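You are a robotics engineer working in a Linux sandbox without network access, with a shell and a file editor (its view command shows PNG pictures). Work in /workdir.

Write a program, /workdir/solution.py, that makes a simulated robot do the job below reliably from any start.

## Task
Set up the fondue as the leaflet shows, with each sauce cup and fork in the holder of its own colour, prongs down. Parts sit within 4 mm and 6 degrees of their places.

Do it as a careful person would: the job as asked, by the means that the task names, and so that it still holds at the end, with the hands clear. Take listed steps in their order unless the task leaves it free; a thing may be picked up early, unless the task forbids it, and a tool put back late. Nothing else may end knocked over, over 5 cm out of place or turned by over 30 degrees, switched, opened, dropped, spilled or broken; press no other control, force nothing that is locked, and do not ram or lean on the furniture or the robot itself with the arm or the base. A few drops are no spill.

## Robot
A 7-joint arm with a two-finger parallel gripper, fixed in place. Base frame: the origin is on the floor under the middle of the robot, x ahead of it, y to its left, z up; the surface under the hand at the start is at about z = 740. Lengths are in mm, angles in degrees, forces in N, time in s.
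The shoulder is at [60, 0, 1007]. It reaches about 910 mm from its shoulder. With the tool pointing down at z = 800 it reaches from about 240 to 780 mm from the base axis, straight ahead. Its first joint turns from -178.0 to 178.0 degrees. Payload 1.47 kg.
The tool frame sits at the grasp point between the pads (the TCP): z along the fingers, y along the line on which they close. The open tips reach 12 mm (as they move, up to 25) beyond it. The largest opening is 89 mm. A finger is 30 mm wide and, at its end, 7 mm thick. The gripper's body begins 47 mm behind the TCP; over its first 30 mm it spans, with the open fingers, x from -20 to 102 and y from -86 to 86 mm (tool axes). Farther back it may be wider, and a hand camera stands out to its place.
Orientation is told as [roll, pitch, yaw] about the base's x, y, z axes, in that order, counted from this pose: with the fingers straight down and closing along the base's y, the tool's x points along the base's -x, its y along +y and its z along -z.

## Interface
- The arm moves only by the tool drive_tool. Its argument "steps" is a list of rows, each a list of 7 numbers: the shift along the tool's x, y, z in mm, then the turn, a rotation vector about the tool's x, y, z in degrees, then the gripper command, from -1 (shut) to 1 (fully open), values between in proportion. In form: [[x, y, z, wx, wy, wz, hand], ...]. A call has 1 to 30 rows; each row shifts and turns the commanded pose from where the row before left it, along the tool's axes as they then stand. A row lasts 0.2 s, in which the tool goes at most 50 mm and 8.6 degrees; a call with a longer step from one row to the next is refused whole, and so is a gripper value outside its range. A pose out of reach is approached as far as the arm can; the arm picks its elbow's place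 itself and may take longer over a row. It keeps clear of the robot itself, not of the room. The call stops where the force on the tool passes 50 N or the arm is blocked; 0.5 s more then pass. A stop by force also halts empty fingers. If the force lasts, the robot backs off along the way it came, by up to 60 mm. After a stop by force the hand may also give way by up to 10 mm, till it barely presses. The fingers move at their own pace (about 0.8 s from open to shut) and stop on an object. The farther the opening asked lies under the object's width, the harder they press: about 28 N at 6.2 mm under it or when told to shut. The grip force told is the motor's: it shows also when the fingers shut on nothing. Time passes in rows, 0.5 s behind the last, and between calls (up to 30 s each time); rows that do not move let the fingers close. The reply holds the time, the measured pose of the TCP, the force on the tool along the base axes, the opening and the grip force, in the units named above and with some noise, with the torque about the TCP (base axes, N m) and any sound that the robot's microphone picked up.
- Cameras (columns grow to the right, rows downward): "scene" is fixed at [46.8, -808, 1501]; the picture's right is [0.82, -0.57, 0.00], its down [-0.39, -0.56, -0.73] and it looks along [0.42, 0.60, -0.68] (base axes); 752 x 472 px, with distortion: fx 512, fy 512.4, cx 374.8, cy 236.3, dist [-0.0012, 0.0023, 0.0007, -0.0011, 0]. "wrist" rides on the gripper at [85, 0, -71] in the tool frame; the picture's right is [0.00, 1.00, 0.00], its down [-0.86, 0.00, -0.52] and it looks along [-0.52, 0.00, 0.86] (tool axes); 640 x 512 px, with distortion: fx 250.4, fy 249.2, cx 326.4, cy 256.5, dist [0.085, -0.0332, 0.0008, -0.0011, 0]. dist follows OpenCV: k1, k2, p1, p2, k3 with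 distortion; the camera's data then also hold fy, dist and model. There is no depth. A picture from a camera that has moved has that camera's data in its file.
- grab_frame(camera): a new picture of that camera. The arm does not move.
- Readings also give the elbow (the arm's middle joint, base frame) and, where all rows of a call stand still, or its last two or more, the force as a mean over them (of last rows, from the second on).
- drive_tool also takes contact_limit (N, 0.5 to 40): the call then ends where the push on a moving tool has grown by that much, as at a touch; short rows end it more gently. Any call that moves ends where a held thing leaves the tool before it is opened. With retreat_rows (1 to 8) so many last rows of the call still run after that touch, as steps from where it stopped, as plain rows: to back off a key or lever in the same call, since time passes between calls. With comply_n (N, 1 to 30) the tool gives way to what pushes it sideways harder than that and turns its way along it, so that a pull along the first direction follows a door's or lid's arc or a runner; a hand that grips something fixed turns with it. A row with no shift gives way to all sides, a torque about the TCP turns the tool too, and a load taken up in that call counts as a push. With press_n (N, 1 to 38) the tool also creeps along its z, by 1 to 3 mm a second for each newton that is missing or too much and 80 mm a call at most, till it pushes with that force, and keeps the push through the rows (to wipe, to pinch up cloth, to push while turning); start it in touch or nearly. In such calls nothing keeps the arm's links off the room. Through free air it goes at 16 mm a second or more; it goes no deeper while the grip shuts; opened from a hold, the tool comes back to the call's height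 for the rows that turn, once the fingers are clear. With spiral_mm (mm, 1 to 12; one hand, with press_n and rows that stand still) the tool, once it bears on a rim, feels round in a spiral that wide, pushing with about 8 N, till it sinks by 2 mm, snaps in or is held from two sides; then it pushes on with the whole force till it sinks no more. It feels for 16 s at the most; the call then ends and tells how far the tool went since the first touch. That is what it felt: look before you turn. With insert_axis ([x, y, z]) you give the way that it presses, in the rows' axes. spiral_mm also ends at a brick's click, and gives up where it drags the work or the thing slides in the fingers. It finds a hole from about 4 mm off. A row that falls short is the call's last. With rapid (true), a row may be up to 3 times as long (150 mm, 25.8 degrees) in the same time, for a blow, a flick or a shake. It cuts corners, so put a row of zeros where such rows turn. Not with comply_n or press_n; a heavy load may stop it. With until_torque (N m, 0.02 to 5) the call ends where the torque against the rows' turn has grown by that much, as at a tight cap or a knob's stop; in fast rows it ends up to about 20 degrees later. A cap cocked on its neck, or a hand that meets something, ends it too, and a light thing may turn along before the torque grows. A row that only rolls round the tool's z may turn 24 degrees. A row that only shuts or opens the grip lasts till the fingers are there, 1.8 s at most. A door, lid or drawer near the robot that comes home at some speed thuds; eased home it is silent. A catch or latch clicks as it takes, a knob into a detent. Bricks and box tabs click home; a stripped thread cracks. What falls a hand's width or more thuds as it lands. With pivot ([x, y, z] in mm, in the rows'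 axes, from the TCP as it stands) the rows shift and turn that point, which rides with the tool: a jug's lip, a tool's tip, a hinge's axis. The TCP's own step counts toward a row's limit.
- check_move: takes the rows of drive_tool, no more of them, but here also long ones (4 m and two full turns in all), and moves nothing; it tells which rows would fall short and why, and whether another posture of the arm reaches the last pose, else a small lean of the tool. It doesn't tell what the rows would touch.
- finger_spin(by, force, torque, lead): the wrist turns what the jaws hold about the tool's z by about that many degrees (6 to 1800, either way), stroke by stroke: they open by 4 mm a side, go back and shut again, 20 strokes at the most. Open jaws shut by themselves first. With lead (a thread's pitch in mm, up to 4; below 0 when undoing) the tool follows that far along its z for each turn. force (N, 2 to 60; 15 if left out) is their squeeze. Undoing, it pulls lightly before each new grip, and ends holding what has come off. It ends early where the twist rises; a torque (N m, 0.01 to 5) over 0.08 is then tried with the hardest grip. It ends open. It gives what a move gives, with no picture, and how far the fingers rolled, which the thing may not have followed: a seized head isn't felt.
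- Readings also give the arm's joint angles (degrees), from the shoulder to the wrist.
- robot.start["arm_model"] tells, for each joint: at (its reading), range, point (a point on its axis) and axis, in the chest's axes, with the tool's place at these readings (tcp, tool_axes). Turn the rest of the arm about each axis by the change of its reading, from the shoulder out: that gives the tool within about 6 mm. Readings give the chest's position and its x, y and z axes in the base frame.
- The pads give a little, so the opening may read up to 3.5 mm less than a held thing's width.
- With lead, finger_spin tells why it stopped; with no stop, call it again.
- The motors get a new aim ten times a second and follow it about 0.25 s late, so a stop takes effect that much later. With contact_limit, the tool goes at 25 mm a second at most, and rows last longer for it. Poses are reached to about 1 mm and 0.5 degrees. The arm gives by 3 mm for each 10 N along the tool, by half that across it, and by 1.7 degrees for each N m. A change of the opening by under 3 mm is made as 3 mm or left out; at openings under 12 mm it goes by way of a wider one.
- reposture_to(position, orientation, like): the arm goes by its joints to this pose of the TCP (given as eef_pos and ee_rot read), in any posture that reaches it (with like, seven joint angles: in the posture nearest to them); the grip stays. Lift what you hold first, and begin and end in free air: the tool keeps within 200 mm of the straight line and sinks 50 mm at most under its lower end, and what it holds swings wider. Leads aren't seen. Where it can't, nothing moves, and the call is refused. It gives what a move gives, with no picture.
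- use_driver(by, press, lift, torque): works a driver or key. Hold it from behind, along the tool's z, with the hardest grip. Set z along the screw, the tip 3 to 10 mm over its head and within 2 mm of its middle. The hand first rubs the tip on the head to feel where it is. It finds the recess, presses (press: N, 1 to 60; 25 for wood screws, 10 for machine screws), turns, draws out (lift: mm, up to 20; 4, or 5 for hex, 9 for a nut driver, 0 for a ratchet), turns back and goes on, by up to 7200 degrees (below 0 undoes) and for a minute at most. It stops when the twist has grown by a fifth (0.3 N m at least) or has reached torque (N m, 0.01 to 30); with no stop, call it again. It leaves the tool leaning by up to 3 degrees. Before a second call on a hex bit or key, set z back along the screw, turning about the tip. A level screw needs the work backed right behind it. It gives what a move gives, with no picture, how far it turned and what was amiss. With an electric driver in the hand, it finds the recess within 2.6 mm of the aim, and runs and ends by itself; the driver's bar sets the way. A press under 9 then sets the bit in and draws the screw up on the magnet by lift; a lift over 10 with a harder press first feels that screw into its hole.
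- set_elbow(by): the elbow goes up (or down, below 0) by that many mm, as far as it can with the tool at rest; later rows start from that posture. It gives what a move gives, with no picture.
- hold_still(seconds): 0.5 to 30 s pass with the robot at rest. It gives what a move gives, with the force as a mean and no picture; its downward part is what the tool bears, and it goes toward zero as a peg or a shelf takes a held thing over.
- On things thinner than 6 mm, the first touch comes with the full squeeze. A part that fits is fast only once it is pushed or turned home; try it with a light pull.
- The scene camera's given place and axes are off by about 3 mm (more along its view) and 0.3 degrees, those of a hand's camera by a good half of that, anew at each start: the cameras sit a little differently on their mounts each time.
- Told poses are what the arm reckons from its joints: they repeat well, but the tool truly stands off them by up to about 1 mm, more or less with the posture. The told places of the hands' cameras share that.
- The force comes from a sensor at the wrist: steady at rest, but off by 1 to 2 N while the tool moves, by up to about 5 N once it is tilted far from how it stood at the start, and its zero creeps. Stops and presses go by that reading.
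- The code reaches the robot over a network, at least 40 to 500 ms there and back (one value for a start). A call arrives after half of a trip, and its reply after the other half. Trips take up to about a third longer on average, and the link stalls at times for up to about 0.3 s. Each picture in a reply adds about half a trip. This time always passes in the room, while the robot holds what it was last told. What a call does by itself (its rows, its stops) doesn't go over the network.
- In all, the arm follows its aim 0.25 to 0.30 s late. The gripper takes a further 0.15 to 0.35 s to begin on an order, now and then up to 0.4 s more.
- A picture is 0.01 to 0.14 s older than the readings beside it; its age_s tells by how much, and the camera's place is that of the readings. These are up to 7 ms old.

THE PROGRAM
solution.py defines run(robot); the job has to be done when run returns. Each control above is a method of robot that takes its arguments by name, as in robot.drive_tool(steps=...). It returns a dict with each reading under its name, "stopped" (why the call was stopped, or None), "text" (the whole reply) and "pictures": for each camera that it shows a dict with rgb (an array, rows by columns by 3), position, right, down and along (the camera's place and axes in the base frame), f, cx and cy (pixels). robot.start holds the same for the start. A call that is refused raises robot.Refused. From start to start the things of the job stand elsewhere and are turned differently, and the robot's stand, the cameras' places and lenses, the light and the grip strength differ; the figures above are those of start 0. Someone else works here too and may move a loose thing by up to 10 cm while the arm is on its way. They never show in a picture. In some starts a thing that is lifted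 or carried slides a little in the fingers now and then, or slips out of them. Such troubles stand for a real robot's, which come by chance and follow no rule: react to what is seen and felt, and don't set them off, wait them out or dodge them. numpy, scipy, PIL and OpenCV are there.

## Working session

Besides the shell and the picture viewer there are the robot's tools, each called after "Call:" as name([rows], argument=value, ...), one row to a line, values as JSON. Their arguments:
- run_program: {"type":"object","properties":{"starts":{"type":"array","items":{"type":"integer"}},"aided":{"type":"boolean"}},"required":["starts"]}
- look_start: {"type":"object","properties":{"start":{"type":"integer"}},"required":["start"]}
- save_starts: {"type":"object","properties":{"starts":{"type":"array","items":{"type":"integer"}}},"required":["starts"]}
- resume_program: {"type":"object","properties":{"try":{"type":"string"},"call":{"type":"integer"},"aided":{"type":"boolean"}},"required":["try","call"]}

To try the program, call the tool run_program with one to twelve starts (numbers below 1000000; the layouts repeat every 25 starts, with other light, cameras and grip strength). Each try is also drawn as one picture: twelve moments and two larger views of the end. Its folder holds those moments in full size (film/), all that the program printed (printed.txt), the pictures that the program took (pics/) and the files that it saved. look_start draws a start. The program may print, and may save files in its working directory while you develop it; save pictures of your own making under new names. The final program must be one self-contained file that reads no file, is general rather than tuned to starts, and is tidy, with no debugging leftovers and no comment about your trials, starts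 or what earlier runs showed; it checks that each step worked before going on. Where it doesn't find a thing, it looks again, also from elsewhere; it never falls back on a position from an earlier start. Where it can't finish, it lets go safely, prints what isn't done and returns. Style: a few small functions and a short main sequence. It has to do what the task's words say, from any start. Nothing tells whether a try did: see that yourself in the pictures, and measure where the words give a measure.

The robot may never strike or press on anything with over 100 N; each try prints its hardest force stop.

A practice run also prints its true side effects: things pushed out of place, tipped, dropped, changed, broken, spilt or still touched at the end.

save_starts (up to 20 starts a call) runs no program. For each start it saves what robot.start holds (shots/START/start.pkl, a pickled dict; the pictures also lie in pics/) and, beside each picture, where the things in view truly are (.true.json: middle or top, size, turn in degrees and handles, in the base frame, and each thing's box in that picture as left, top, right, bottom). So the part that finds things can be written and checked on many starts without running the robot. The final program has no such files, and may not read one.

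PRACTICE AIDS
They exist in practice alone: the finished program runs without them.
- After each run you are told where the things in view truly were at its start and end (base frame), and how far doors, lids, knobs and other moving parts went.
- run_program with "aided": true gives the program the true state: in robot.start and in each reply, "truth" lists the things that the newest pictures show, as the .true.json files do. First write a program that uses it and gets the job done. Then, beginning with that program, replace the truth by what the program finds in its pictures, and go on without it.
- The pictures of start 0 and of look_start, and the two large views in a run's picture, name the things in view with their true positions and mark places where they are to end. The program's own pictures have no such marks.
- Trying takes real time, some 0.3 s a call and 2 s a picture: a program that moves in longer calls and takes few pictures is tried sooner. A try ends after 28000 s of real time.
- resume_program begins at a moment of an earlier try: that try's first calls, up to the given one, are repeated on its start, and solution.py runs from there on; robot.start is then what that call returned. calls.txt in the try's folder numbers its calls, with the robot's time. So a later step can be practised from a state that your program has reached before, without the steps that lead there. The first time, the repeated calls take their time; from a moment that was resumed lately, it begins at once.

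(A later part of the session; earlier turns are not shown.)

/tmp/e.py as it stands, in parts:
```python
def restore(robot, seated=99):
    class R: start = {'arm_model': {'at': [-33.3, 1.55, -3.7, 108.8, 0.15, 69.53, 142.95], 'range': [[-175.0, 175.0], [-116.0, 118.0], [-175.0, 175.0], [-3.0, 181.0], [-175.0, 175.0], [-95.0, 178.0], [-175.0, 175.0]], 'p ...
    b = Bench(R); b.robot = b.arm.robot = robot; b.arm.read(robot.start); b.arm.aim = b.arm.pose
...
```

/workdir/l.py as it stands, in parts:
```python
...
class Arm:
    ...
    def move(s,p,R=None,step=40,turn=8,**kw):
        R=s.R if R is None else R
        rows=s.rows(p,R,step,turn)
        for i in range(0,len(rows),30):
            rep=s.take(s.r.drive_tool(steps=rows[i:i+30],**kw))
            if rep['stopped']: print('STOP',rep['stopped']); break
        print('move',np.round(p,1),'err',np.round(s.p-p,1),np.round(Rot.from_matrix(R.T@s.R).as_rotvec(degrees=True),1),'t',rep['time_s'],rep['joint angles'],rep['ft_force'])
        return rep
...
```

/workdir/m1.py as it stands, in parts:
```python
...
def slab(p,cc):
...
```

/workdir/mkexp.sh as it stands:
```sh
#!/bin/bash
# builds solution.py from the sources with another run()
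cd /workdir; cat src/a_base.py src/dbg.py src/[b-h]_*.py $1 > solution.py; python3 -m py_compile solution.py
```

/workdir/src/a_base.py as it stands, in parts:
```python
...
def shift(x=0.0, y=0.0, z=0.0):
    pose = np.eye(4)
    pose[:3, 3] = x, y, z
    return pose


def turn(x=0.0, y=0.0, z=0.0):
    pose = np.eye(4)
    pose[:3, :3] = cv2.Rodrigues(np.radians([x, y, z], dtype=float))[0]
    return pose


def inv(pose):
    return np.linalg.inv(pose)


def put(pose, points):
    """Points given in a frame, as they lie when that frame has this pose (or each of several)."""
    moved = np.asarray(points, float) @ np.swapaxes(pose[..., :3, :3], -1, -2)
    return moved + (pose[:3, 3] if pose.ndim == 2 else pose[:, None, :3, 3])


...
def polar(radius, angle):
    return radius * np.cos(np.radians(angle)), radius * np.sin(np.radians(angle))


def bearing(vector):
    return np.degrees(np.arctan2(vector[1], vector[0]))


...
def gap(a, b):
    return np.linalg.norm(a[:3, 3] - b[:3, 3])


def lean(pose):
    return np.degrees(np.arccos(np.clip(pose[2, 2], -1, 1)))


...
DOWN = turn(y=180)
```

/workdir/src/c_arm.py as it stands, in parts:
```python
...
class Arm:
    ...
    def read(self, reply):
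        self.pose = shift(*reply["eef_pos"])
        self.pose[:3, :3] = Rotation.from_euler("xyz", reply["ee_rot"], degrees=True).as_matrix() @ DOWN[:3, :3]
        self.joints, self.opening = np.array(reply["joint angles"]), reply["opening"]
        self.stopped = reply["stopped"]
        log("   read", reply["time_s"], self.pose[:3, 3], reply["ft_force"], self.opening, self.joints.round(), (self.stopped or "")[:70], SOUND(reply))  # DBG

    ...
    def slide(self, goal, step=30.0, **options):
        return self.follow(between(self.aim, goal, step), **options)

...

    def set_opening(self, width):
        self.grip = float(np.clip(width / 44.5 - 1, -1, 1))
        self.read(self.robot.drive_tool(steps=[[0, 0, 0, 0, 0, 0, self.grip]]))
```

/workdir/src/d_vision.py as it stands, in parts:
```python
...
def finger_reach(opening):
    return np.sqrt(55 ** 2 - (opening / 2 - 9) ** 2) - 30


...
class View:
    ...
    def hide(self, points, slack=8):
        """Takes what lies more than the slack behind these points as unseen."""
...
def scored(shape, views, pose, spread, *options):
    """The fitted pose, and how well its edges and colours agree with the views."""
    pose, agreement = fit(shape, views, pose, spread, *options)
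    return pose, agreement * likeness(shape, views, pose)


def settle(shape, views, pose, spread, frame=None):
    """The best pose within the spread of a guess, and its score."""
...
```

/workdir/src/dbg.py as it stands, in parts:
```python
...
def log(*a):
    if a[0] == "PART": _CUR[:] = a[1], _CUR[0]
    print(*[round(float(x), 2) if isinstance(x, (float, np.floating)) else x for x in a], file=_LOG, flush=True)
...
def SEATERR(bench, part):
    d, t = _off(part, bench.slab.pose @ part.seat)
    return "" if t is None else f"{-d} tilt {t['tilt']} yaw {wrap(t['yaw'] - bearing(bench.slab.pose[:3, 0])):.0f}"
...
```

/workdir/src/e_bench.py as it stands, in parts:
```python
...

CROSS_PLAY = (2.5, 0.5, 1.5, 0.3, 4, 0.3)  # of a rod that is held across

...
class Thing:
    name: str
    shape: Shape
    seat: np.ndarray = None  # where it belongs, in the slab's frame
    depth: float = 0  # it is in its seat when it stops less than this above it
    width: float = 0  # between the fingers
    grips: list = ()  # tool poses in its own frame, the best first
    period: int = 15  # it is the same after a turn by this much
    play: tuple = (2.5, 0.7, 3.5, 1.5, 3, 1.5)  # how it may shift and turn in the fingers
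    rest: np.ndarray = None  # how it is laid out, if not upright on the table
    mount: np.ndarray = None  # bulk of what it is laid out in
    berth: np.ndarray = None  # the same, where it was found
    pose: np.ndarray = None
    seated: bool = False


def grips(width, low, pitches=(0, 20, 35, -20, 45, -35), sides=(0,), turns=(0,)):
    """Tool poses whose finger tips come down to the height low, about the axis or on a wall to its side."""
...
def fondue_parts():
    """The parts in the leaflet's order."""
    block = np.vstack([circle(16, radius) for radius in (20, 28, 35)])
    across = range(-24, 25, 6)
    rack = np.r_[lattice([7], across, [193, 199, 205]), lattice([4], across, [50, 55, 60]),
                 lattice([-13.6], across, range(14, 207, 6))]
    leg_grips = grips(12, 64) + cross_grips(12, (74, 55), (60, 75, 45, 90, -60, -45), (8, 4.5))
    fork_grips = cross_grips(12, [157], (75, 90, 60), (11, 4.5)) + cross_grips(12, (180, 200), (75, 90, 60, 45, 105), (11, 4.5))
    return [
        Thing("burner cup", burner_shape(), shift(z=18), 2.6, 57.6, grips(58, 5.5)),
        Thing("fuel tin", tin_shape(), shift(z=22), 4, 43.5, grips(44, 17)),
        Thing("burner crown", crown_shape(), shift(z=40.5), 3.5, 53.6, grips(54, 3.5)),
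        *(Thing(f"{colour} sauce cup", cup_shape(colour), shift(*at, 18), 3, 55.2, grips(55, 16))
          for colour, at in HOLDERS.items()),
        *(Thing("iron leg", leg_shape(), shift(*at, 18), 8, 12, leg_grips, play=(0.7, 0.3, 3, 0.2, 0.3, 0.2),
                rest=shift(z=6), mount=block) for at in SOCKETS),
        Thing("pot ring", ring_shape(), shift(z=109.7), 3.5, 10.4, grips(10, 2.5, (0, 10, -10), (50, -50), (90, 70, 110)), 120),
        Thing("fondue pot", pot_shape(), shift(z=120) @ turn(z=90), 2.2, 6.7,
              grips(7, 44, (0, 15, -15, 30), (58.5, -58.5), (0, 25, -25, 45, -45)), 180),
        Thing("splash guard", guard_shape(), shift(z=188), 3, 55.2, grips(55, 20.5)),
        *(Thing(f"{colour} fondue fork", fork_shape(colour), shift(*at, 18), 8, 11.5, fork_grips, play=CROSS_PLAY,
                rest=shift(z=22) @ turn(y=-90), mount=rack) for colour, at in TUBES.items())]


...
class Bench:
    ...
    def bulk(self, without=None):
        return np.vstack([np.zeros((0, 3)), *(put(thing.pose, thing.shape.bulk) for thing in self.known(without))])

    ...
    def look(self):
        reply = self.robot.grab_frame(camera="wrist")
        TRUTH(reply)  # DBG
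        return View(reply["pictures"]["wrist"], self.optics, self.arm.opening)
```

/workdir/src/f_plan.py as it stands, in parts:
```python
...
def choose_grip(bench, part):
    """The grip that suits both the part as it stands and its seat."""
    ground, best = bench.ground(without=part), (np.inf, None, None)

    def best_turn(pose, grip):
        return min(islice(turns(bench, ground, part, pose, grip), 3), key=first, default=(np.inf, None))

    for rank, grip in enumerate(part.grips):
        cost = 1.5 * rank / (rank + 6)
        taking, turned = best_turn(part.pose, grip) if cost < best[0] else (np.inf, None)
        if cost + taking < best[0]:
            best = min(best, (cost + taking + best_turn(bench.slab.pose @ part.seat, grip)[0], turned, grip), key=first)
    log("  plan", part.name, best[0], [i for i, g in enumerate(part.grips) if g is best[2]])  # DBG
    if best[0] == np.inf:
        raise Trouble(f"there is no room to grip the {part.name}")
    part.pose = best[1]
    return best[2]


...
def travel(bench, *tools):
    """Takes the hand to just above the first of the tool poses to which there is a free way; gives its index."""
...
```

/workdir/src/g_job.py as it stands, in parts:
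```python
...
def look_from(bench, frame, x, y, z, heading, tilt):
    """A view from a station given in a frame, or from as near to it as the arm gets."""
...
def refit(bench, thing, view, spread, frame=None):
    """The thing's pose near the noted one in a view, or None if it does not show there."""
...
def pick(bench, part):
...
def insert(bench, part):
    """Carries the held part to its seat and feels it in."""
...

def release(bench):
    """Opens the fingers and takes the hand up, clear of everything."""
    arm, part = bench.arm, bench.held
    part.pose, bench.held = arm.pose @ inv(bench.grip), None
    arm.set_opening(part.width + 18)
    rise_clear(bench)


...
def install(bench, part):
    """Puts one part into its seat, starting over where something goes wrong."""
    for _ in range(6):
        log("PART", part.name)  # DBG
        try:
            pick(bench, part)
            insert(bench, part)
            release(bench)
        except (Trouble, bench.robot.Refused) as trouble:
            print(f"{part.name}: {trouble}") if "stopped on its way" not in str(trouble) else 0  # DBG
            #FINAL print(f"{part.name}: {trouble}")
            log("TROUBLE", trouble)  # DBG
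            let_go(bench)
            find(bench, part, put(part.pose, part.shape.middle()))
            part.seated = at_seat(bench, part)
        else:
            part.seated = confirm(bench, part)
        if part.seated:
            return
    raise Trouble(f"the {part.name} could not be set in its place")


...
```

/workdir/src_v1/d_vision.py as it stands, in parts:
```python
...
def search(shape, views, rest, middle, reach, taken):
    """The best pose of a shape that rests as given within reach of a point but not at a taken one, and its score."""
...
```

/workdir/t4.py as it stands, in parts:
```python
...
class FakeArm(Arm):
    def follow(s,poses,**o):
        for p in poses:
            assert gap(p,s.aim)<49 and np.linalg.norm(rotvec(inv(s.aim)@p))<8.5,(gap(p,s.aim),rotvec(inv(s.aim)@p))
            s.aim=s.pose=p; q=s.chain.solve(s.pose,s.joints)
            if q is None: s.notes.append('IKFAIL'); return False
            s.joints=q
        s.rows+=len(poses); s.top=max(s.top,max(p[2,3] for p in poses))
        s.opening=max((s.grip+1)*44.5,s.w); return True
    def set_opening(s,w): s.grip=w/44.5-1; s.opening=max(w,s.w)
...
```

```bash
cd /workdir && cat > cage.py <<'EOF'
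import sys,glob
print('    load  Fy   Fz | roll kinP  visP  visR fx fy fz | leanX leanY | truth0 truth1 spin')
for l in open(glob.glob(f'runs/{sys.argv[1]}_*/cage.txt')[0]):
    w=l.split(); v=list(map(float,w[1:]))
    print(w[0],'%.1f %4.1f %4.1f|%5.2f %4.1f %4.1f %4.1f %4.1f %4.1f %4.1f|%4.1f %4.1f|%2.0f %2.0f %2.0f %2.0f %.0f'%(v[0],*v[2:13],*v[15:20]), 'UP' if abs(v[11])<.8 and abs(v[12]-v[7])<.5 else '')
EOF
python3 cage.py $(ls runs | tail -1 | cut -c1-3)
```

```text
    load  Fy   Fz | roll kinP  visP  visR fx fy fz | leanX leanY | truth0 truth1 spin
blu 0.6 -0.1  2.4|-0.10  0.2  0.2  0.1  1.0 -0.5 -0.2| 0.6 -0.7| 1 -0  2 -1 11 
blu 0.0  0.7 -0.2|-0.31 -0.3 -0.4  0.0  1.6  0.2 -0.2| 0.5 -0.8| 0  1  2 -1 12 
blu 0.0  0.4  0.0| 0.10  0.1 -0.0  0.5  1.5 -0.3 -0.1|-0.1  0.2| 0  2  1  1 12 UP
blu 0.6  0.1  1.6| 0.31  0.5  0.6  1.1  1.0 -0.9 -0.3|-0.1  1.6| 1  2  0  3 13 UP
blu 0.6 -0.2  1.0| 0.29 -0.3 -0.7  1.4  2.1 -0.7  1.1|-0.7  2.0| 0  3 -1  4 13 
blu 2.0  0.2  2.6| 0.02  0.7  0.4  0.4  0.5  0.3 -0.3| 0.3  1.8| 0  2  1  4 12 
blu 2.0  0.2  2.5| 0.02 -0.1 -0.3  0.9  1.5 -0.3 -0.6| 0.3 -0.3| 0  3  2 -0 12 
blu 2.0  0.9  3.3|-0.01 -0.4 -0.8  0.6  0.9 -0.1 -0.7|-1.4  1.1|-1  2 -2  3 12 
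blu 0.6  0.4  1.2| 0.23 -0.3 -0.1  1.1  0.8 -0.3  1.9| 0.2  2.0| 0  3  0  4 12 
blu 0.0 -0.0 -0.2| 0.41 -0.1 -0.3  1.0  0.9  0.3 -0.7|-0.7  1.4|-1  3 -1  3 12 UP
blu 0.6 -0.2  1.5|-0.03  0.1  0.3  0.8  1.0 -0.1  1.7| 0.6  1.5| 0  2  0  4 11 
blu 0.0 -0.7 -1.3|-0.02 -0.3 -0.4  0.8  1.1  0.0  0.3|-0.2  2.0|-1  3  0  4 11 
blu 0.6  0.3  1.8| 0.02  0.4  0.6  1.1  0.5 -0.4  1.9| 3.6 -0.1| 1  3  5  1 12 
blu 0.0 -1.2 -1.0| 0.08 -0.1 -0.2  0.6  0.4  0.5  0.2|-0.3  0.6|-1  3  0  2 12 UP
blu 2.0  0.1  2.1| 0.26 -0.2  0.1  0.7  0.3  0.2 -0.2| 0.3  1.5| 0  3  0  4 12 
blu 0.6  0.0  1.0| 0.21 -0.2 -0.5  0.6  2.1  0.4 -0.2| 0.0 -0.3| 0  3  1  1 12 
blu 0.0 -0.1  0.1| 0.15 -0.1 -0.3  0.7  1.8  0.3  0.3|-1.1  1.5|-1  2  2  4 11 
blu 2.0 -0.0  2.3| 0.12  0.1  0.2  1.6 -0.3  0.7  1.4| 0.1  1.5| 3  3  3  4 12 UP
blu 2.0  0.3  2.4| 0.18 -0.0  0.2  1.7 -0.3 -0.7  3.2| 1.4  2.0| 2  3  3  5 6 
blu 2.0  0.1  3.0| 0.40 -0.3  0.1  1.0 -0.8 -0.3  3.4| 3.3  0.3| 0  2  6  1 1 
yel 2.0 -0.1  3.0| 0.21  0.2  0.0  0.5  2.3 -1.3 -0.2|-0.9  0.2| 1 -0 -1 -0 11 
yel 0.0 -0.1  0.7| 0.31  0.5  0.6  0.3  0.6 -1.6 -0.3|-0.9  1.1| 1 -0 -2  1 12 
yel 0.6 -0.5  2.8|-0.33  0.6  0.6 -0.4  0.1 -0.4 -0.1| 3.8  0.6| 0 -1  7  2 15 
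yel 0.0  1.2  1.0|-0.18 -0.4 -0.6 -0.1  1.5 -0.6 -0.1|-0.8 -0.6|-1 -0 -1 -1 14 
yel 2.0 -0.2  2.9| 0.06  0.4  0.5 -0.0  0.1 -0.3 -0.2| 1.5 -1.1| 0 -1  3 -3 14 
yel 0.6 -0.3  0.8|-0.37 -0.3 -0.2 -0.4  1.4 -0.2  1.5|-2.5 -0.5|-1 -0 -4 -1 15 
yel 0.6  0.5  1.4| 0.00 -0.1  0.0 -0.1  0.7 -0.6  0.1| 0.8 -0.7|-0  0  2 -2 16 
yel 0.6  0.7  1.1|-0.26  0.2  0.4 -0.2  0.5 -0.3  0.7|-0.6  0.1| 0 -1 -1 -0 17 UP
yel 0.6 -0.7  3.0| 0.50  0.0 -0.0  0.6  0.3 -1.3 -0.3|-0.1  1.1|-0  0  0  2 17 
yel 0.6 -0.1  1.0|-0.30  0.2  0.4 -0.2  0.0 -1.0 -0.2| 1.2 -1.1| 0 -1  3 -3 16 
yel 0.0  0.1  0.6| 0.00  0.1 -0.1  0.2  0.8 -0.5 -0.2| 3.8  0.8|-0  0  7  2 18 
yel 2.0  0.4  2.2|-0.53  0.5  0.5 -0.4  0.5  0.4 -0.3| 0.5 -0.1| 1  1  1 -0 17 UP
yel 2.0 -0.1  3.5| 0.48 -0.4 -0.3  0.7  1.8 -1.3  0.1|-0.1  1.6| 1  1  0  3 15 
yel 0.6  0.3  2.1| 0.14  0.2  0.2  0.3  0.4 -1.1 -0.6| 3.3  1.3|-0  0  7  2 16 
yel 0.6 -1.3  1.7|-0.31 -0.1  2.8  0.1  0.7 -1.0 -0.3| 3.3 -0.7|-1 -1 -4 -2 27 
yel 2.0 -0.5  2.8|-0.39 -0.6  0.5 -1.4  2.4  3.6  2.8| 1.5 -1.6|-5 -2 -5 -2 28 
yel 0.0 -13.7 -14.2| 0.00 -0.1 -0.0 -1.7  2.5  1.9  3.1|-0.1 -1.5|-4 -1 -5 -2 29 UP
yel 0.6  0.7  2.7|-0.14 -0.7 -0.7 -1.6  3.0  1.7  4.0|-0.1 -1.3|-5 -2 -5 -2 22 UP
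yel 2.0 -2.8  3.8|-0.36  1.1  1.0 -2.2 -0.2 -0.1  1.6| 1.6 -1.7|-4 -5 -3 -5 26 
yel 0.0 -8.5 -19.3| 0.13 -0.5 -0.1 -1.3  0.8 -0.0  1.9|-0.3 -1.4|-5 -2 -5 -4 26 UP
red 0.6  0.4  1.4|-0.32  0.3  1.4 -0.0 -0.8  0.3  0.8| 2.1 -0.5| 2  1  2 -0 13 
red 0.0 -0.6 -0.8|-0.46 -0.1  0.5 -0.2 -0.1 -0.4  0.1| 0.2  0.3|-0 -0 -1  0 15 UP
red 0.0 -0.2  0.1|-0.19 -0.1  0.9  0.0  0.4  0.1 -0.1| 0.9  1.1| 2  1  1  2 15 
red 2.0 -0.2  2.4| 0.35 -0.4  0.4  0.5  0.7 -0.6 -0.0| 0.5  0.2| 0  0  0  0 15 UP
red 0.6  0.2  1.1| 0.11 -0.3  0.3  0.3  0.5 -0.3  0.8| 0.7  0.3| 0  0  0  0 15 UP
red 0.0  0.3  0.3|-0.22 -0.7  0.1  0.0  0.3 -0.1  0.4|-0.0  0.4| 0  0 -1  1 15 UP
red 0.6 -0.3  0.7| 0.38 -0.3  0.6  0.5 -0.0  0.2  0.5| 0.7  0.3| 1  1  0  0 15 UP
red 0.6  0.7  2.8| 0.04 -0.3  0.2  0.2 -0.0  0.2  0.4| 0.3  1.1|-1  1 -1  2 15 
red 0.0 -0.6 -0.1|-0.04 -0.0  1.0  0.2 -0.1  0.1 -0.0| 1.3 -0.6| 2  1  2 -1 15 
red 2.0  0.1  2.7|-0.19 -0.0  1.0 -0.0 -0.2 -0.4  0.4| 0.7 -0.2| 1  0 -0 -0 15 UP
red 0.0  0.9  0.5|-0.38 -0.1  0.6 -0.0  0.0  0.2  0.5| 0.3 -0.0| 0  0  0  0 15 UP
red 0.6 -0.3  0.7|-0.05 -0.1  0.6  0.1 -0.1 -0.2  0.3| 0.4  1.0| 0  0 -0  2 15 
red 0.0  0.1 -0.3| 0.24 -0.2  0.3  0.3  0.4 -0.1  0.2| 0.3  1.0| 0  0  0  3 15 
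red 0.6  0.7  0.9|-0.18  0.0  0.9  0.2 -0.0  0.7  0.4| 0.4  1.0| 1  1 -1  3 14 
red 0.6  0.5  3.0|-0.01 -0.0  0.8  0.3 -0.7 -0.4  0.0| 0.3  1.1| 0  0 -1  2 14 
red 0.0 -0.4  0.5| 0.05 -0.1  0.7  0.4 -0.6 -1.2  0.3| 1.3  1.2| 0  0  3  3 15 
red 0.0  0.1  0.2|-0.18  0.3  1.1  0.0 -0.5 -0.2  0.3| 1.3 -0.5| 1  0  2 -0 15 
red 2.0 -0.6  2.3| 0.53  0.4  0.9  0.7  0.1 -0.5  0.5| 0.1  1.2| 2  1 -1  3 15 
red 0.6  0.5  2.9| 0.09 -0.1  0.4  0.4  0.3  0.8  0.1|-0.1 -0.0| 1  1 -1  1 15 UP
red 0.0  0.2  0.6| 0.51  0.4  0.7  0.7 -0.4 -0.7  0.1| 0.5  0.0| 1  1 -0 -0 15 
gre 0.0  0.0 -0.7| 0.17 -0.0  1.4  0.5 -1.2 -0.9 -0.7| 2.0  0.8| 9  9  9  9 99 
gre 2.0 -0.2  2.1| 0.31  0.5  1.7  0.6 -1.2 -0.9 -0.3| 2.0  0.8| 9  9  9  9 99 
gre 0.6 -0.6  1.6| 0.01  0.5  1.4  1.1 -1.4 -1.5  1.8| 2.1  1.4| 9  9  9  9 99 
gre 2.0  0.2  2.9|-0.07 -0.1  0.9  0.2  0.8  0.1  1.3| 2.2  1.0| 9  9  9  9 99 
gre 0.6  0.0  0.7|-0.35 -0.5  0.2  0.3 -0.4  0.0  2.0| 0.8 -0.4| 9  9  9  9 99 
gre 0.6  0.1  0.9|-0.00 -0.3 -0.3  0.3  1.6 -0.1  1.7| 0.3  0.8| 9  9  9  9 99 
gre 0.0 -0.0  0.3| 0.38 -0.1  0.1  0.5 -1.5 -1.4  1.2|-0.7 -0.1| 9  9  9  9 99 
gre 0.6 -0.7  0.6|-0.04  0.2  0.8  0.1  0.9 -0.5  1.0| 1.3  0.7| 9  9  9  9 99 
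gre 0.6 -0.2  2.5|-0.02  0.3  0.3  0.3  1.6 -0.4  0.7|-0.6  0.2| 9  9  9  9 99 UP
gre 0.6  0.5  1.0| 0.20 -0.1  0.0  0.4 -0.1 -0.4  0.3|-0.5  0.8| 9  9  9  9 99 UP
gre 0.6 -0.4  0.6|-0.04 -0.5  0.1  0.2  1.1 -0.2  1.1| 0.0  0.2| 9  9  9  9 99 UP
gre 0.6  0.1  1.0|-0.15 -0.0  0.6  0.1  0.8 -0.7  1.6| 1.1  0.3| 9  9  9  9 99 
gre 2.0  0.8  2.3| 0.17  0.1  0.4  0.4 -0.2 -0.2  1.0| 0.1  0.4| 9  9  9  9 99 UP
gre 0.6  0.2  1.0| 0.35  0.1  0.4  0.5 -1.9 -1.5  0.6| 0.3  0.1| 9  9  9  9 99 UP
gre 0.6 -0.5  1.7| 0.15  0.2  0.8  0.3  2.1 -0.9  0.6| 1.3  0.9| 9  9  9  9 99 
gre 2.0  0.5  2.2|-0.24  0.2 -0.0  0.1  0.0 -0.2  0.5|-0.1  0.5| 9  9  9  9 99 UP
gre 0.6 -0.0  2.4| 0.19  0.1  0.3  0.3 -0.5 -2.5  0.8| 0.3  0.2| 9  9  9  9 99 UP
gre 2.0 -0.1  2.5| 0.20  0.7  0.9 -0.1 -0.4  1.6  0.5| 0.4  0.3| 9  9  9  9 99 UP
gre 0.0  0.3 -0.1|-0.15  0.2  0.4 -1.1  0.8  1.9  0.7| 1.0 -1.2| 9  9  9  9 99 
gre 0.6  0.2  1.8| 0.13  0.4  0.8  0.2 -0.5 -0.1  1.2| 2.0 -0.8| 9  9  9  9 99 
```

```bash
cd /workdir && cat > exp_cage.py <<'EOF'


def run(robot):
    bench = restore(robot, 13); arm = bench.arm
    for fork in bench.parts[-4:]: fork.grips = fork.grips[:1] + fork.grips[2:3]
    out = open("cage.txt", "w")
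    for fork in bench.parts[-4:]:
        pick(bench, fork); insert(bench, fork)
        foot = arm.pose @ inv(bench.grip)
        frame = shift(*foot[:3, 3]) @ turn(z=bearing(arm.pose[:3, 1]) - 90)
        def roll(T): return -np.degrees(np.arcsin(T[2, 1]))
        def seen(guess):
            view = bench.look(); view.hide(bench.bulk(without=fork))
            pose, score = settle(fork.shape, [view], guess, np.array([0.3, 0.3, 0.3, 1, 1.5, 0]), frame)
            return put(inv(frame) @ pose, [0, 0, 200])[:2]
        for _ in range(3):
            if abs(roll(arm.pose)) > 0.15: arm.follow([frame @ shift(z=50) @ turn(x=roll(arm.pose)) @ shift(z=-50) @ inv(frame) @ arm.aim])
        foot = arm.pose @ inv(bench.grip)
        h = seen(foot); print(fork.name, "roll %.1f" % roll(arm.pose), h, file=out)
        for i in range(12):
            ops = []
            for w in [(13.3,), (17, 13.3), (14,)][i % 3]: arm.set_opening(w); ops.append(arm.opening)
            robot.hold_still(seconds=1.5); a = seen(foot) - h
            arm.set_opening(19); robot.hold_still(seconds=1.5); b = seen(foot) - h
            print("  ", ops, a, b, "UP" if np.hypot(*b) < 2.8 else "", file=out, flush=True)
            arm.set_opening(0)
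            if abs(b[0]) > 2.5:
                arm.slide(frame @ turn(y=-np.degrees(b[0] / 200)) @ inv(frame) @ arm.aim, 1, contact_limit=3)
                print("    fix", seen(foot) - h, file=out)
        bench.grip = inv(foot) @ arm.pose
        release(bench)
EOF
cat restore.py exp_cage.py > /tmp/e.py; ./mkexp.sh /tmp/e.py
```

```text
(no output)
```

Call:
resume_program(try="023_start212", call=201)

```text
start 212: the program ran to its end; ended at 1178 s after 481 calls; force stops 0; side effects: none; picture: runs/032_start212/film.png
truly, at the start (base frame, mm): soapstone fondue slab middle [511.0, -44.0, 784.0], turned -92.0 degrees; burner cup middle [614.0, 163.0, 749.0], turned -81.0 degrees; fuel tin middle [730.0, 272.0, 756.0], turned 57.0 degrees; burner crown middle [570.0, 332.0, 748.0], turned 92.0 degrees; iron leg middle [670.0, -304.0, 798.0], turned -96.0 degrees; iron leg middle [665.0, -354.0, 798.0], turned -96.0 degrees; iron leg middle [660.0, -404.0, 798.0], turned -96.0 degrees; pot ring middle [406.0, 425.0, 748.0], turned -45.0 degrees; fondue pot middle [416.0, 227.0, 777.0], turned 2.0 degrees; splash guard middle [669.0, 456.0, 756.0], turned 100.0 degrees; green sauce cup middle [356.0, -248.0, 758.0], turned -91.0 degrees; red sauce cup middle [348.0, -323.0, 758.0], turned -90.0 degrees; blue sauce cup middle [315.0, -401.0, 758.0], turned -33.0 degrees; yellow sauce cup middle [368.0, -569.0, 758.0], turned -172.0 degrees; blue fondue fork middle [439.0, -381.0, 762.0], turned 7.0 degrees; yellow fondue fork middle [480.0, -375.0, 762.0], turned 7.0 degrees
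truly, at the end (base frame, mm): soapstone fondue slab middle [512.0, -44.0, 784.0], turned -92.0 degrees; burner cup middle [511.0, -44.0, 767.0], turned -95.0 degrees; burner crown middle [511.0, -43.0, 789.0], turned 64.0 degrees; iron leg middle [481.0, 14.0, 810.0], turned -25.0 degrees; iron leg middle [577.0, -46.0, 810.0], turned -11.0 degrees; pot ring middle [522.0, -44.0, 857.0], turned -92.0 degrees; fondue pot middle [510.0, -44.0, 896.0], turned -92.0 degrees; splash guard middle [511.0, -45.0, 944.0], turned 67.0 degrees; green sauce cup middle [588.0, -124.0, 776.0], turned -50.0 degrees; red sauce cup middle [435.0, 38.0, 776.0], turned -26.0 degrees; blue sauce cup middle [593.0, 33.0, 776.0], turned 8.0 degrees; yellow sauce cup middle [431.0, -119.0, 776.0], turned -127.0 degrees; blue fondue fork middle [635.0, -21.0, 868.0], turned -78.0 degrees; yellow fondue fork middle [488.0, -162.0, 868.0], turned 89.0 degrees; red fondue fork middle [491.0, 86.0, 868.0], turned -46.0 degrees; green fondue fork middle [634.0, -86.0, 868.0], turned 68.0 degrees
```

```bash
cd /workdir && cat runs/$(ls runs | tail -1)/cage.txt | tr -s ' '
```

```text
blue fondue fork roll -0.4 [ 2.4 -1. ]
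 [13.7] [ 6.5 -1.7] [ 7.2 -4.5] 
 fix [ 1.2 -0.5]
 [17.3, 13.2] [0.7 0.5] [0.1 3.9] 
 [13.9] [11.2 -0.4] [11.1 -0.4] 
 fix [-0.4 -0.6]
 [12.7] [ 0.7 -1.8] [ 1.2 -5. ] 
 [16.8, 12.7] [ 3.3 -2.1] [11.1 -1.9] 
 fix [13.3 2.2]
 [13.7] [-4.3 0.4] [-3.6 -4.8] 
 fix [17.9 3.3]
 [12.7] [8.9 6.3] [8.3 7. ] 
 fix [14.7 -5.6]
 [16.8, 13.7] [12.6 -4.5] [12.3 -3.1] 
 fix [ 9.9 -1.4]
 [13.7] [ 8.3 -2.7] [ 7.9 -2.3] 
 fix [ 0.6 -0.5]
 [12.7] [ 1. -1.3] [ 1.1 -1.6] UP
 [16.8, 12.7] [ 1.1 -1.3] [ 0.9 -1.3] UP
 [13.7] [ 1. -1.2] [ 1.3 -1.4] UP
yellow fondue fork roll 0.1 [0.7 1.2]
 [13.7] [-4.4 -1.3] [-4.5 -1.3] 
 fix [-0.1 -0.7]
 [16.3, 13.7] [ 0. -0.6] [-0. -0.6] UP
 [13.7] [-7.1 -1.7] [-8.8 -3.6] 
 fix [-10.9 -0.5]
 [12.7] [-10.7 -0.5] [-10.7 -0.5] 
 fix [-10.3 -0.5]
 [16.8, 12.7] [-9.3 -0.5] [-9.2 -0.5] 
 fix [-9.1 -0.3]
 [13.9] [-9. -0.4] [-9.2 -0.4] 
 fix [-8.1 -0.3]
 [12.7] [-8.7 -0.4] [-8.7 -0.4] 
 fix [-5.7 -0.3]
 [16.8, 12.7] [-7.8 -0.1] [-8.3 -0.2] 
 fix [-7.5 -0.2]
 [13.9] [-7.8 -0.3] [-7.6 -0.3] 
 fix [-5.5 -0.1]
 [12.7] [-7.7 -0.2] [-7.8 -0.2] 
 fix [-6.6 -0.2]
 [16.8, 12.7] [-6.8 -0.4] [-6.6 -0.4] 
 fix [-7.3 -0.4]
 [13.9] [-7.8 -0.5] [-7.9 -0.4] 
 fix [-5.6 -0.2]
red fondue fork roll -0.0 [1.9 0.2]
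 [13.7] [-2.9 -0.9] [-3.1 -0.9] 
 fix [-0.7 -0.3]
 [16.3, 13.7] [11.5 -0. ] [11.7 -0. ] 
 fix [-0.3 0.3]
 [13.9] [-0.1 0.3] [-0.1 0.3] UP
 [13.2] [-1.1 1.4] [-2. 4.9] 
 [17.3, 13.2] [-9.6 -0.6] [-9.7 -0.6] 
 fix [0.1 0.4]
 [13.7] [ 4.4 -1. ] [ 3.2 -3.7] 
 fix [0.1 0.5]
 [13.2] [4. 1.6] [ 4.7 -5.3] 
 fix [ 0.2 -0. ]
 [17.3, 13.2] [-7.2 -1.1] [-7.1 -1.3] 
 fix [-1.4 0.4]
 [13.7] [ 1.3 -0.7] [ 2.1 -3.7] 
 [13.2] [0.1 1.3] [ 2.1 -4. ] 
 [17.3, 13.2] [ 6.8 -0.7] [ 8.2 -4.1] 
 fix [1.3 0.4]
 [13.9] [-10. -0.7] [-10.4 -0.6] 
 fix [-0.2 -0. ]
green fondue fork roll 0.1 [ 1.8 -0.1]
 [13.7] [-1.6 0.3] [-1.5 0.3] UP
 [16.3, 13.7] [-8.5 0.7] [-8.5 0.7] 
 fix [ 0.7 -1.2]
 [13.7] [4.1 0. ] [9.6 2.8] 
 fix [-0.1 -0. ]
 [13.2] [-1.7 0.7] [ 4.5 -0.2] 
 fix [ 0.6 -0. ]
 [17.3, 13.2] [ 2.5 -0.6] [ 3.6 -0.5] 
 fix [ 6.3 -0.7]
 [13.9] [ 5. -0.] [4.7 0.1] 
 fix [ 5.4 -0.7]
 [12.7] [6.7 0.3] [10.5 3.7] 
 fix [-0.4 -0.3]
 [16.8, 12.7] [-1. -0.4] [-1. -0.4] UP
 [13.9] [-2.8 0.4] [-2.9 0.4] 
 fix [ 0.1 -0.2]
 [12.7] [-0.5 -0.6] [-0.6 -0.6] UP
 [16.8, 12.7] [-0.5 -0.7] [-0.6 -0.7] UP
 [13.9] [-1. -0.3] [-1. -0.2] UP
```

```bash
cd /workdir && cat > exp_press.py <<'EOF'


def stance(bench, fork):
    views = []; seat = bench.slab.pose @ fork.seat
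    for heading in (135, 225) if not hasattr(bench, "flip") else (225, 135):
        travel(bench, seat @ turn(z=heading) @ shift(z=245) @ DOWN)
        views.append(bench.look())
        views[-1].hide(bench.bulk(without=fork))
    fork.pose, score = settle(fork.shape, views, seat, np.array([2, 2, 0.3, 2.5, 2.5, 0]), seat @ shift(z=50))
    fork.pose, score = scored(fork.shape, views, fork.pose, np.array([2, 2, 0.3, 2.5, 2.5, 0]), seat @ shift(z=50), (2, 1.5, 1.5))
    e = inv(seat) @ fork.pose
    print(fork.name[:3], "sc %.2f" % score, "foot", e[:2, 3], "lean", np.degrees(e[:2, 2]), "mid", put(e, [0, 0, 110])[:2], "UP" if lean(e) < 1 else "", file=_OUT, flush=True)
    return e
_OUT = open("cage.txt", "w")
def run(robot):
    rng = np.random.default_rng()
    bench = restore(robot); arm = bench.arm
    arm.set_opening(0)
    for fork in bench.parts[-4:]:
        for attempt in range(7):
            e = stance(bench, fork)
            if attempt == 6: break
            top = put(fork.pose, [0, 0, 220]); move = (fork.pose[:3, 3] - top) * [1, 1, 0]
            if lean(e) < 1: move[:2] = polar(5, rng.uniform(0, 360))
            tool = arm.aim.copy(); tool[:3, 3] = top + [0, 0, finger_reach(0)]
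            arm.slide(shift(z=6) @ tool); arm.slide(shift(z=-5) @ tool, 1, contact_limit=2)
            z = arm.pose[2, 3] - tool[2, 3]; stop = bool(arm.stopped)
            p0 = arm.pose.copy(); goal = shift(*move) @ shift(z=-0.8) @ p0
            arm.slide(shift(z=-0.8) @ arm.aim); f0 = robot.hold_still(seconds=0.5)["ft_force"]
            arm.slide(goal, 1)
            for _ in range(2):
                if gap(goal, arm.pose) > 0.5: arm.slide(shift(*(goal - arm.pose)[:2, 3]) @ arm.aim)
            f1 = robot.hold_still(seconds=0.5)["ft_force"]; err = (arm.pose - goal)[:3, 3]
            arm.slide(shift(z=4) @ arm.aim, 0.5)
            print("    z %.1f" % z, stop, f0, f1, "err", err, (arm.pose - goal)[:2, 3], file=_OUT)
            fork.pose = bench.slab.pose @ fork.seat
EOF
cat restore.py exp_press.py > /tmp/e.py; ./mkexp.sh /tmp/e.py
```

```text
(no output)
```

Call:
resume_program(try="023_start212", call=276)

```text
start 212: the program ran to its end; ended at 1278 s after 329 calls; force stops 0; side effects: none; picture: runs/033_start212/film.png
truly, at the start (base frame, mm): soapstone fondue slab middle [511.0, -44.0, 784.0], turned -92.0 degrees; burner cup middle [614.0, 163.0, 749.0], turned -81.0 degrees; fuel tin middle [730.0, 272.0, 756.0], turned 57.0 degrees; burner crown middle [570.0, 332.0, 748.0], turned 92.0 degrees; iron leg middle [670.0, -304.0, 798.0], turned -96.0 degrees; iron leg middle [665.0, -354.0, 798.0], turned -96.0 degrees; iron leg middle [660.0, -404.0, 798.0], turned -96.0 degrees; pot ring middle [406.0, 425.0, 748.0], turned -45.0 degrees; fondue pot middle [416.0, 227.0, 777.0], turned 2.0 degrees; splash guard middle [669.0, 456.0, 756.0], turned 100.0 degrees; green sauce cup middle [356.0, -248.0, 758.0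], turned -91.0 degrees; red sauce cup middle [348.0, -323.0, 758.0], turned -90.0 degrees; blue sauce cup middle [315.0, -401.0, 758.0], turned -33.0 degrees; yellow sauce cup middle [368.0, -569.0, 758.0], turned -172.0 degrees; blue fondue fork middle [439.0, -381.0, 762.0], turned 7.0 degrees; yellow fondue fork middle [480.0, -375.0, 762.0], turned 7.0 degrees
truly, at the end (base frame, mm): soapstone fondue slab middle [511.0, -44.0, 784.0], turned -92.0 degrees; burner cup middle [511.0, -44.0, 767.0], turned -95.0 degrees; burner crown middle [511.0, -43.0, 789.0], turned 64.0 degrees; iron leg middle [481.0, 14.0, 810.0], turned -25.0 degrees; iron leg middle [576.0, -46.0, 810.0], turned -10.0 degrees; pot ring middle [522.0, -44.0, 857.0], turned -92.0 degrees; fondue pot middle [510.0, -44.0, 896.0], turned -92.0 degrees; splash guard middle [511.0, -45.0, 944.0], turned 67.0 degrees; green sauce cup middle [587.0, -124.0, 776.0], turned -50.0 degrees; red sauce cup middle [435.0, 38.0, 776.0], turned -26.0 degrees; blue sauce cup middle [593.0, 33.0, 776.0], turned 8.0 degrees; yellow sauce cup middle [430.0, -119.0, 776.0], turned -127.0 degrees; blue fondue fork middle [633.0, -16.0, 868.0], turned -83.0 degrees; yellow fondue fork middle [484.0, -167.0, 868.0], turned 73.0 degrees; red fondue fork middle [493.0, 79.0, 868.0], turned -27.0 degrees; green fondue fork middle [626.0, -78.0, 868.0], turned 67.0 degrees
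```

```bash
cd /workdir && cat runs/$(ls runs | tail -1)/cage.txt | tr -s ' '
```

```text
blu sc 0.42 foot [ 0.4 -0.5] lean [-0.3 0.2] mid [-0.2 -0.1] UP
 z 0.7 True [-0.3, 0.1, 2.4] [-0.5, 0.1, 3.0] err [-0.5 0.5 0.9] [-0.7 0.3]
blu sc 0.36 foot [-0.3 0.7] lean [3.1 0.9] mid [5.7 2.4] 
 z 0.7 True [-0.2, -0.2, 3.3] [-0.1, -0.1, 4.0] err [ 0.1 -0.1 0.9] [-0.9 0.8]
blu sc 0.36 foot [-1.1 -0.3] lean [ 3.7 -0.3] mid [ 6. -0.9] 
 z 0.5 True [-0.2, 0.0, 2.5] [-0.4, -0.2, 3.0] err [-0.4 0.5 1.2] [-0.2 0.4]
blu sc 0.37 foot [-1.7 -0.2] lean [4.3 0.9] mid [6.5 1.6] 
 z 0.7 True [-0.1, -0.1, 2.6] [0.3, 0.2, 3.0] err [-0.3 -0.4 1.1] [ 0.2 -0. ]
blu sc 0.36 foot [-1.1 0.8] lean [ 3.9 -0.1] mid [6.3 0.6] 
 z 0.7 True [-0.4, -0.1, 2.6] [0.0, -0.4, 2.6] err [0.1 0.5 0.9] [0.5 1. ]
blu sc 0.42 foot [0.1 0.5] lean [2. 2.8] mid [3.8 5.8] 
 z 0.7 True [-0.3, -0.2, 2.4] [-0.3, -0.2, 3.1] err [-0.5 0.2 0.9] [0. 0.1]
blu sc 0.42 foot [-1. 0.4] lean [-0.1 -0. ] mid [-1.1 0.4] UP
yel sc 0.49 foot [ 0.1 -1. ] lean [3. 0.5] mid [ 5.9 -0.1] 
 z 0.8 True [-0.2, -0.1, 2.1] [-0.1, -0.1, 2.8] err [0.2 0.9 0.4] [-0.3 0.7]
yel sc 0.39 foot [ 0.5 -0.6] lean [-2.3 1.2] mid [-4. 1.7] 
 z 0.7 True [-0.2, 0.0, 2.4] [-0.5, 0.1, 2.9] err [-0.1 -0.3 0.8] [0.3 0.4]
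yel sc 0.49 foot [ 0.3 -1.5] lean [0.1 2.9] mid [0.5 4.1] 
 z 0.8 True [-0.6, -0.2, 2.6] [-0.4, 0.1, 2.9] err [ 0.4 -0.3 0.7] [ 0.2 -0.2]
yel sc 0.46 foot [ 0.4 -1.3] lean [ 2.9 -0.6] mid [ 6. -2.6] 
 z 0.7 True [-0.2, -0.1, 2.5] [-0.5, 0.0, 3.1] err [ 0.6 -0. 0.8] [ 0.5 -0.5]
yel sc 0.45 foot [-0.2 -1.6] lean [2.2 2.9] mid [3.9 4. ] 
 z 0.6 True [-0.1, 0.2, 2.6] [-0.1, 0.4, 2.6] err [-0.2 0.3 1. ] [-0.2 -0.4]
yel sc 0.44 foot [-0.1 -0.6] lean [ 3.2 -0.8] mid [ 6. -2.1] 
 z 1.0 True [-0.2, -0.3, 2.3] [-0.5, -0.2, 2.5] err [-0.5 0.3 0.9] [-0.7 0.7]
yel sc 0.47 foot [ 0.1 -0.5] lean [-0.1 0.4] mid [-0. 0.2] UP
red sc 0.45 foot [-1.8 0. ] lean [3.5 0.8] mid [4.9 1.6] 
 z 0.8 True [-0.3, -0.3, 2.2] [-0.1, -0.1, 2.9] err [-0.1 -0.1 0.7] [0.4 0.1]
red sc 0.44 foot [-1.7 0.2] lean [ 3.3 -1.3] mid [ 4.8 -2.4] 
 z 0.9 True [-0.2, -0.2, 2.5] [-0.2, -0.4, 3.0] err [-0.4 -0. 0.8] [-0.5 -0.1]
red sc 0.44 foot [-1.1 -0.3] lean [1.6 2.8] mid [1.9 5.1] 
 z 0.7 True [-0.4, 0.0, 2.3] [-0.2, 0.2, 2.5] err [-0.6 -0. 1. ] [0.7 0.6]
red sc 0.41 foot [-0.8 -0.7] lean [-1.2 0.3] mid [-3.1 -0.2] 
 z 0.7 True [-0.2, 0.1, 2.2] [-0.6, 0.1, 3.1] err [-0.6 0.1 0.8] [0. 0.2]
red sc 0.48 foot [-1.4 -0.2] lean [ 3.3 -0.5] mid [ 4.9 -1.2] 
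 z 0.4 True [-0.4, -0.2, 2.4] [-0.3, -0.1, 2.7] err [ 0.6 -0.2 1. ] [0.8 0.2]
red sc 0.45 foot [-2.3 -2. ] lean [2.3 4.2] mid [2. 6.1] 
 z 0.9 True [-0.4, 0.1, 2.1] [-0.1, -0.1, 2.5] err [-0. 0.3 1.1] [-0.5 0. ]
red sc 0.41 foot [-1.7 -1.6] lean [0.1 0. ] mid [-1.4 -1.5] UP
gre sc 0.36 foot [2.7 1.8] lean [-2.8 -2.5] mid [-2.8 -3.1] 
 z 1.4 True [-0.3, -0.3, 2.6] [-0.5, -0.3, 3.1] err [-0. 0.1 0.7] [ 0.1 -0.7]
gre sc 0.37 foot [0.1 1.2] lean [ 2. -2.5] mid [ 4. -3.6] 
 z 0.7 True [-0.6, -0.2, 2.3] [-0.5, 0.0, 2.3] err [0.8 0.1 0.8] [ 0.1 -0.1]
gre sc 0.42 foot [ 2.9 -1.7] lean [-4.9 2.3] mid [-6.4 2.7] 
 z 1.1 True [-0.7, -0.2, 2.3] [-1.0, -0.1, 3.0] err [ 0. -0. 1.1] [-0.3 -0.1]
gre sc 0.43 foot [ 3.8 -0.1] lean [-4.9 -0.3] mid [-5.5 -0.8] 
 z 1.1 True [-0.8, -0.6, 2.3] [-0.7, -0.4, 3.0] err [-0. -0.1 0.7] [-0. -0.6]
gre sc 0.42 foot [ 3.2 -1.3] lean [-4.7 2.1] mid [-5.8 2.8] 
 z 1.3 True [-0.6, -0.1, 2.4] [-0.6, 0.2, 2.5] err [ 0.4 -0.7 0.8] [ 0.5 -0.3]
gre sc 0.42 foot [ 3.4 -1.6] lean [-5. 2.2] mid [-6.2 2.6] 
 z 1.3 True [-0.9, -0.1, 2.5] [-1.0, 0.2, 2.9] err [0.2 0.5 0.9] [ 0. -0.8]
gre sc 0.41 foot [ 3.2 -2. ] lean [-4.8 2.2] mid [-6. 2.2] 
```

```bash
cd /workdir && cp -r src src_v2a
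python3 - <<'EOF'
import re
def sub(f,a,b):
    s=open(f).read(); assert s.count(a)==1,(f,a,s.count(a)); open(f,'w').write(s.replace(a,b))
E,F,G,C='src/e_bench.py','src/f_plan.py','src/g_job.py','src/c_arm.py'
sub(E,"CROSS_PLAY = (2.5, 0.5, 1.5, 0.3, 4, 0.3)","CROSS_PLAY = (2.5, 0.5, 1.5, 0.1, 4, 0.1)")
sub(E,"""    berth: np.ndarray = None  # the same, where it was found
    pose: np.ndarray = None
    seated: bool = False
""","""    tippy: bool = False  # it leans in its seat unless it is let go just right
    berth: np.ndarray = None  # its mount, where it was found
    pose: np.ndarray = None
    spare: float = 22  # how much wider than the thing the fingers open
    seated: bool = False

    def middle(self):
        return put(self.pose, self.shape.middle())
""")
sub(E,"rest=shift(z=22) @ turn(y=-90), mount=rack)","rest=shift(z=22) @ turn(y=-90), mount=rack, tippy=True)")
sub(F,"cost = 1.5 * rank / (rank + 6)","cost = min(0.4 * rank, 1.5 + rank / 100)")
sub(C,"""    def set_opening(self, width):""","""    def wait(self, seconds):
        self.read(self.robot.hold_still(seconds=seconds))

    def set_opening(self, width):""")
sub(G,'''def release(bench):''','''def balance(bench, fork):
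    """Lets the fork go between barely open fingers, and rights it again as long as it tips against one of them."""
    arm, held = bench.arm, bench.arm.pose @ inv(bench.grip)
    for _ in range(6):
        arm.set_opening(fork.width + 5.5)
        arm.wait(1.5)
        fork.pose = held
        pose = refit(bench, fork, bench.look(), (0.3, 0.3, 0.3, 1.2, 1.5, 0), held)
        along, aside = (0, 0) if pose is None else put(inv(held) @ pose, [0, 0, 200])[:2]
        log("  sway", along, aside, -np.degrees(np.arcsin(arm.pose[2, 1])), np.degrees(inv(held)[:2, 2]))  # DBG
        if abs(aside) < 2.4 or abs(along) > 4:
            return
        arm.set_opening(0)
        arm.slide(held @ turn(x=0.15 * np.sign(aside)) @ inv(held) @ arm.aim)


def release(bench):''')
sub(G,"""    for _ in range(6):
        log("PART", part.name)  # DBG
        try:
            pick(bench, part)
            insert(bench, part)
""","""    for attempt in range(8):
        log("PART", part.name)  # DBG
        try:
            pick(bench, part)
            insert(bench, part)
            if part.tippy:
                balance(bench, part)
""")
sub(G,"""        if part.seated:
            return
""","""        if part.seated and not (part.tippy and lean(part.pose) > 1.6 and attempt < 6):
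            return
""")
EOF
cat > exp_bal.py <<'EOF'


def run(robot):
    bench = restore(robot, 13)
    for _ in range(3):
        for fork in bench.parts[-4:]: install(bench, fork)
    look_from(bench, bench.slab.pose, 0, 0, 420, 180, 18)
    for part in bench.parts[-4:]: log("END", part.name, SEATERR(bench, part))
EOF
cat restore.py exp_bal.py > /tmp/e.py; ./mkexp.sh /tmp/e.py
cat > bal.py <<'EOF'
import sys,glob,re
for d in sorted(glob.glob(f'runs/{sys.argv[1]}_*')):
    out=d; part=''
    for l in open(d+'/log.txt').read().split('\n'):
        l=re.sub(' +',' ',l).strip(); w=l.split()
        if l.startswith('PART'): part=l
        if 'fork' not in part: continue
        if l.startswith('PART'): out+='\n'+w[1][:3]
        elif l.startswith('plan'): out+=' g'+w[-1]
        elif l.startswith('feel') and w[-3]!='0': out+=' f'
        elif l.startswith('sway'): out+=' (%.0f,%.1f r%.1f)'%tuple(map(float,w[1:4]))
        elif l.startswith('confirm'): m=re.search(r'\] (\S+) TRUE ?(.*?)( yaw.*)?$',l); out+=f' => {float(m[1]):.1f} {m[2]}'
        elif l.startswith(('TROUBLE','NOTE')): out+=' !'+l[:50]
        elif l.startswith('END') and 'fork' in l: out+='\n'+l
    print(out)
EOF
```

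```text
(no output)
```

Call:
resume_program(try="023_start212", call=201, aided=true)

```text
start 212: the program crashed; ended at 838 s after 174 calls; force stops 0; side effects: none; picture: runs/034_start212/film.png
truly, at the start (base frame, mm): soapstone fondue slab middle [511.0, -44.0, 784.0], turned -92.0 degrees; burner cup middle [614.0, 163.0, 749.0], turned -81.0 degrees; fuel tin middle [730.0, 272.0, 756.0], turned 57.0 degrees; burner crown middle [570.0, 332.0, 748.0], turned 92.0 degrees; iron leg middle [670.0, -304.0, 798.0], turned -96.0 degrees; iron leg middle [665.0, -354.0, 798.0], turned -96.0 degrees; iron leg middle [660.0, -404.0, 798.0], turned -96.0 degrees; pot ring middle [406.0, 425.0, 748.0], turned -45.0 degrees; fondue pot middle [416.0, 227.0, 777.0], turned 2.0 degrees; splash guard middle [669.0, 456.0, 756.0], turned 100.0 degrees; green sauce cup middle [356.0, -248.0, 758.0], turned -91.0 degrees; red sauce cup middle [348.0, -323.0, 758.0], turned -90.0 degrees; blue sauce cup middle [315.0, -401.0, 758.0], turned -33.0 degrees; yellow sauce cup middle [368.0, -569.0, 758.0], turned -172.0 degrees; blue fondue fork middle [439.0, -381.0, 762.0], turned 7.0 degrees; yellow fondue fork middle [480.0, -375.0, 762.0], turned 7.0 degrees
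truly, at the end (base frame, mm): soapstone fondue slab middle [511.0, -44.0, 784.0], turned -92.0 degrees; burner cup middle [511.0, -44.0, 767.0], turned -95.0 degrees; burner crown middle [508.0, -43.0, 789.0], turned 61.0 degrees; iron leg middle [477.0, -99.0, 810.0], turned -86.0 degrees; iron leg middle [481.0, 14.0, 810.0], turned -25.0 degrees; iron leg middle [576.0, -46.0, 810.0], turned -15.0 degrees; pot ring middle [522.0, -44.0, 857.0], turned -92.0 degrees; fondue pot middle [510.0, -44.0, 896.0], turned -92.0 degrees; splash guard middle [511.0, -45.0, 944.0], turned 67.0 degrees; green sauce cup middle [587.0, -124.0, 776.0], turned -50.0 degrees; red sauce cup middle [435.0, 38.0, 776.0], turned -26.0 degrees; blue sauce cup middle [593.0, 33.0, 776.0], turned 8.0 degrees; yellow sauce cup middle [430.0, -119.0, 776.0], turned -127.0 degrees; blue fondue fork middle [634.0, -16.0, 868.0], turned -81.0 degrees; yellow fondue fork middle [484.0, -167.0, 868.0], turned 71.0 degrees; red fondue fork middle [495.0, 81.0, 868.0], turned -47.0 degrees
green fondue fork: the green fondue fork is not in the fingers
green fondue fork: the green fondue fork is not in the fingers
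green fondue fork: the fingers met something beside the green fondue fork
green fondue fork: the fingers met something beside the green fondue fork
green fondue fork: the fingers met something beside the green fondue fork
green fondue fork: the fingers met something beside the green fondue fork
Traceback (most recent call last):
  File "solution.py", line 1244, in run
    for fork in bench.parts[-4:]: install(bench, fork)
                                  ~~~~~~~^^^^^^^^^^^^^
  File "solution.py", line 1208, in install
    raise Trouble(f"the {part.name} could not be set in its place")
<run_path>.Trouble: the green fondue fork could not be set in its place
```

```bash
cd /workdir && python3 bal.py $(ls runs | tail -1 | cut -c1-3)
```

```text
runs/034_start212
blu g[0] (3,0.8 r-0.1) => 0.5 [-0. 0.5 -0. ] tilt 0
yel g[0] (5,0.5 r-0.4) => 1.4 [-0.2 -1.8 -0. ] tilt 1
red g[0] (0,-0.7 r0.0) => 0.6 [ 1.7 -0.8 -0. ] tilt 1
gre g[1] (-10,-1.2 r0.2) => 2.3 [-1.4 6.6 -0. ] tilt 4
gre g[9] !TROUBLE the green fondue fork is not in the finger
gre g[9] f !NOTE moved burner crown [511.0, -43.0, 789.0] [508 (-1,1.9 r0.2) => 2.0 [ -7.4 -24.4 -107. ] tilt 98
gre g[9] !TROUBLE the green fondue fork is not in the finger
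gre g[15] !TROUBLE the fingers met something beside the green
gre g[15] !NOTE unwind [-56.8 13. 53.9 107.3 -28.3 63.7 88. ] !TROUBLE the fingers met something beside the green
gre g[15] !TROUBLE the fingers met something beside the green
gre g[15] !TROUBLE the fingers met something beside the green
```

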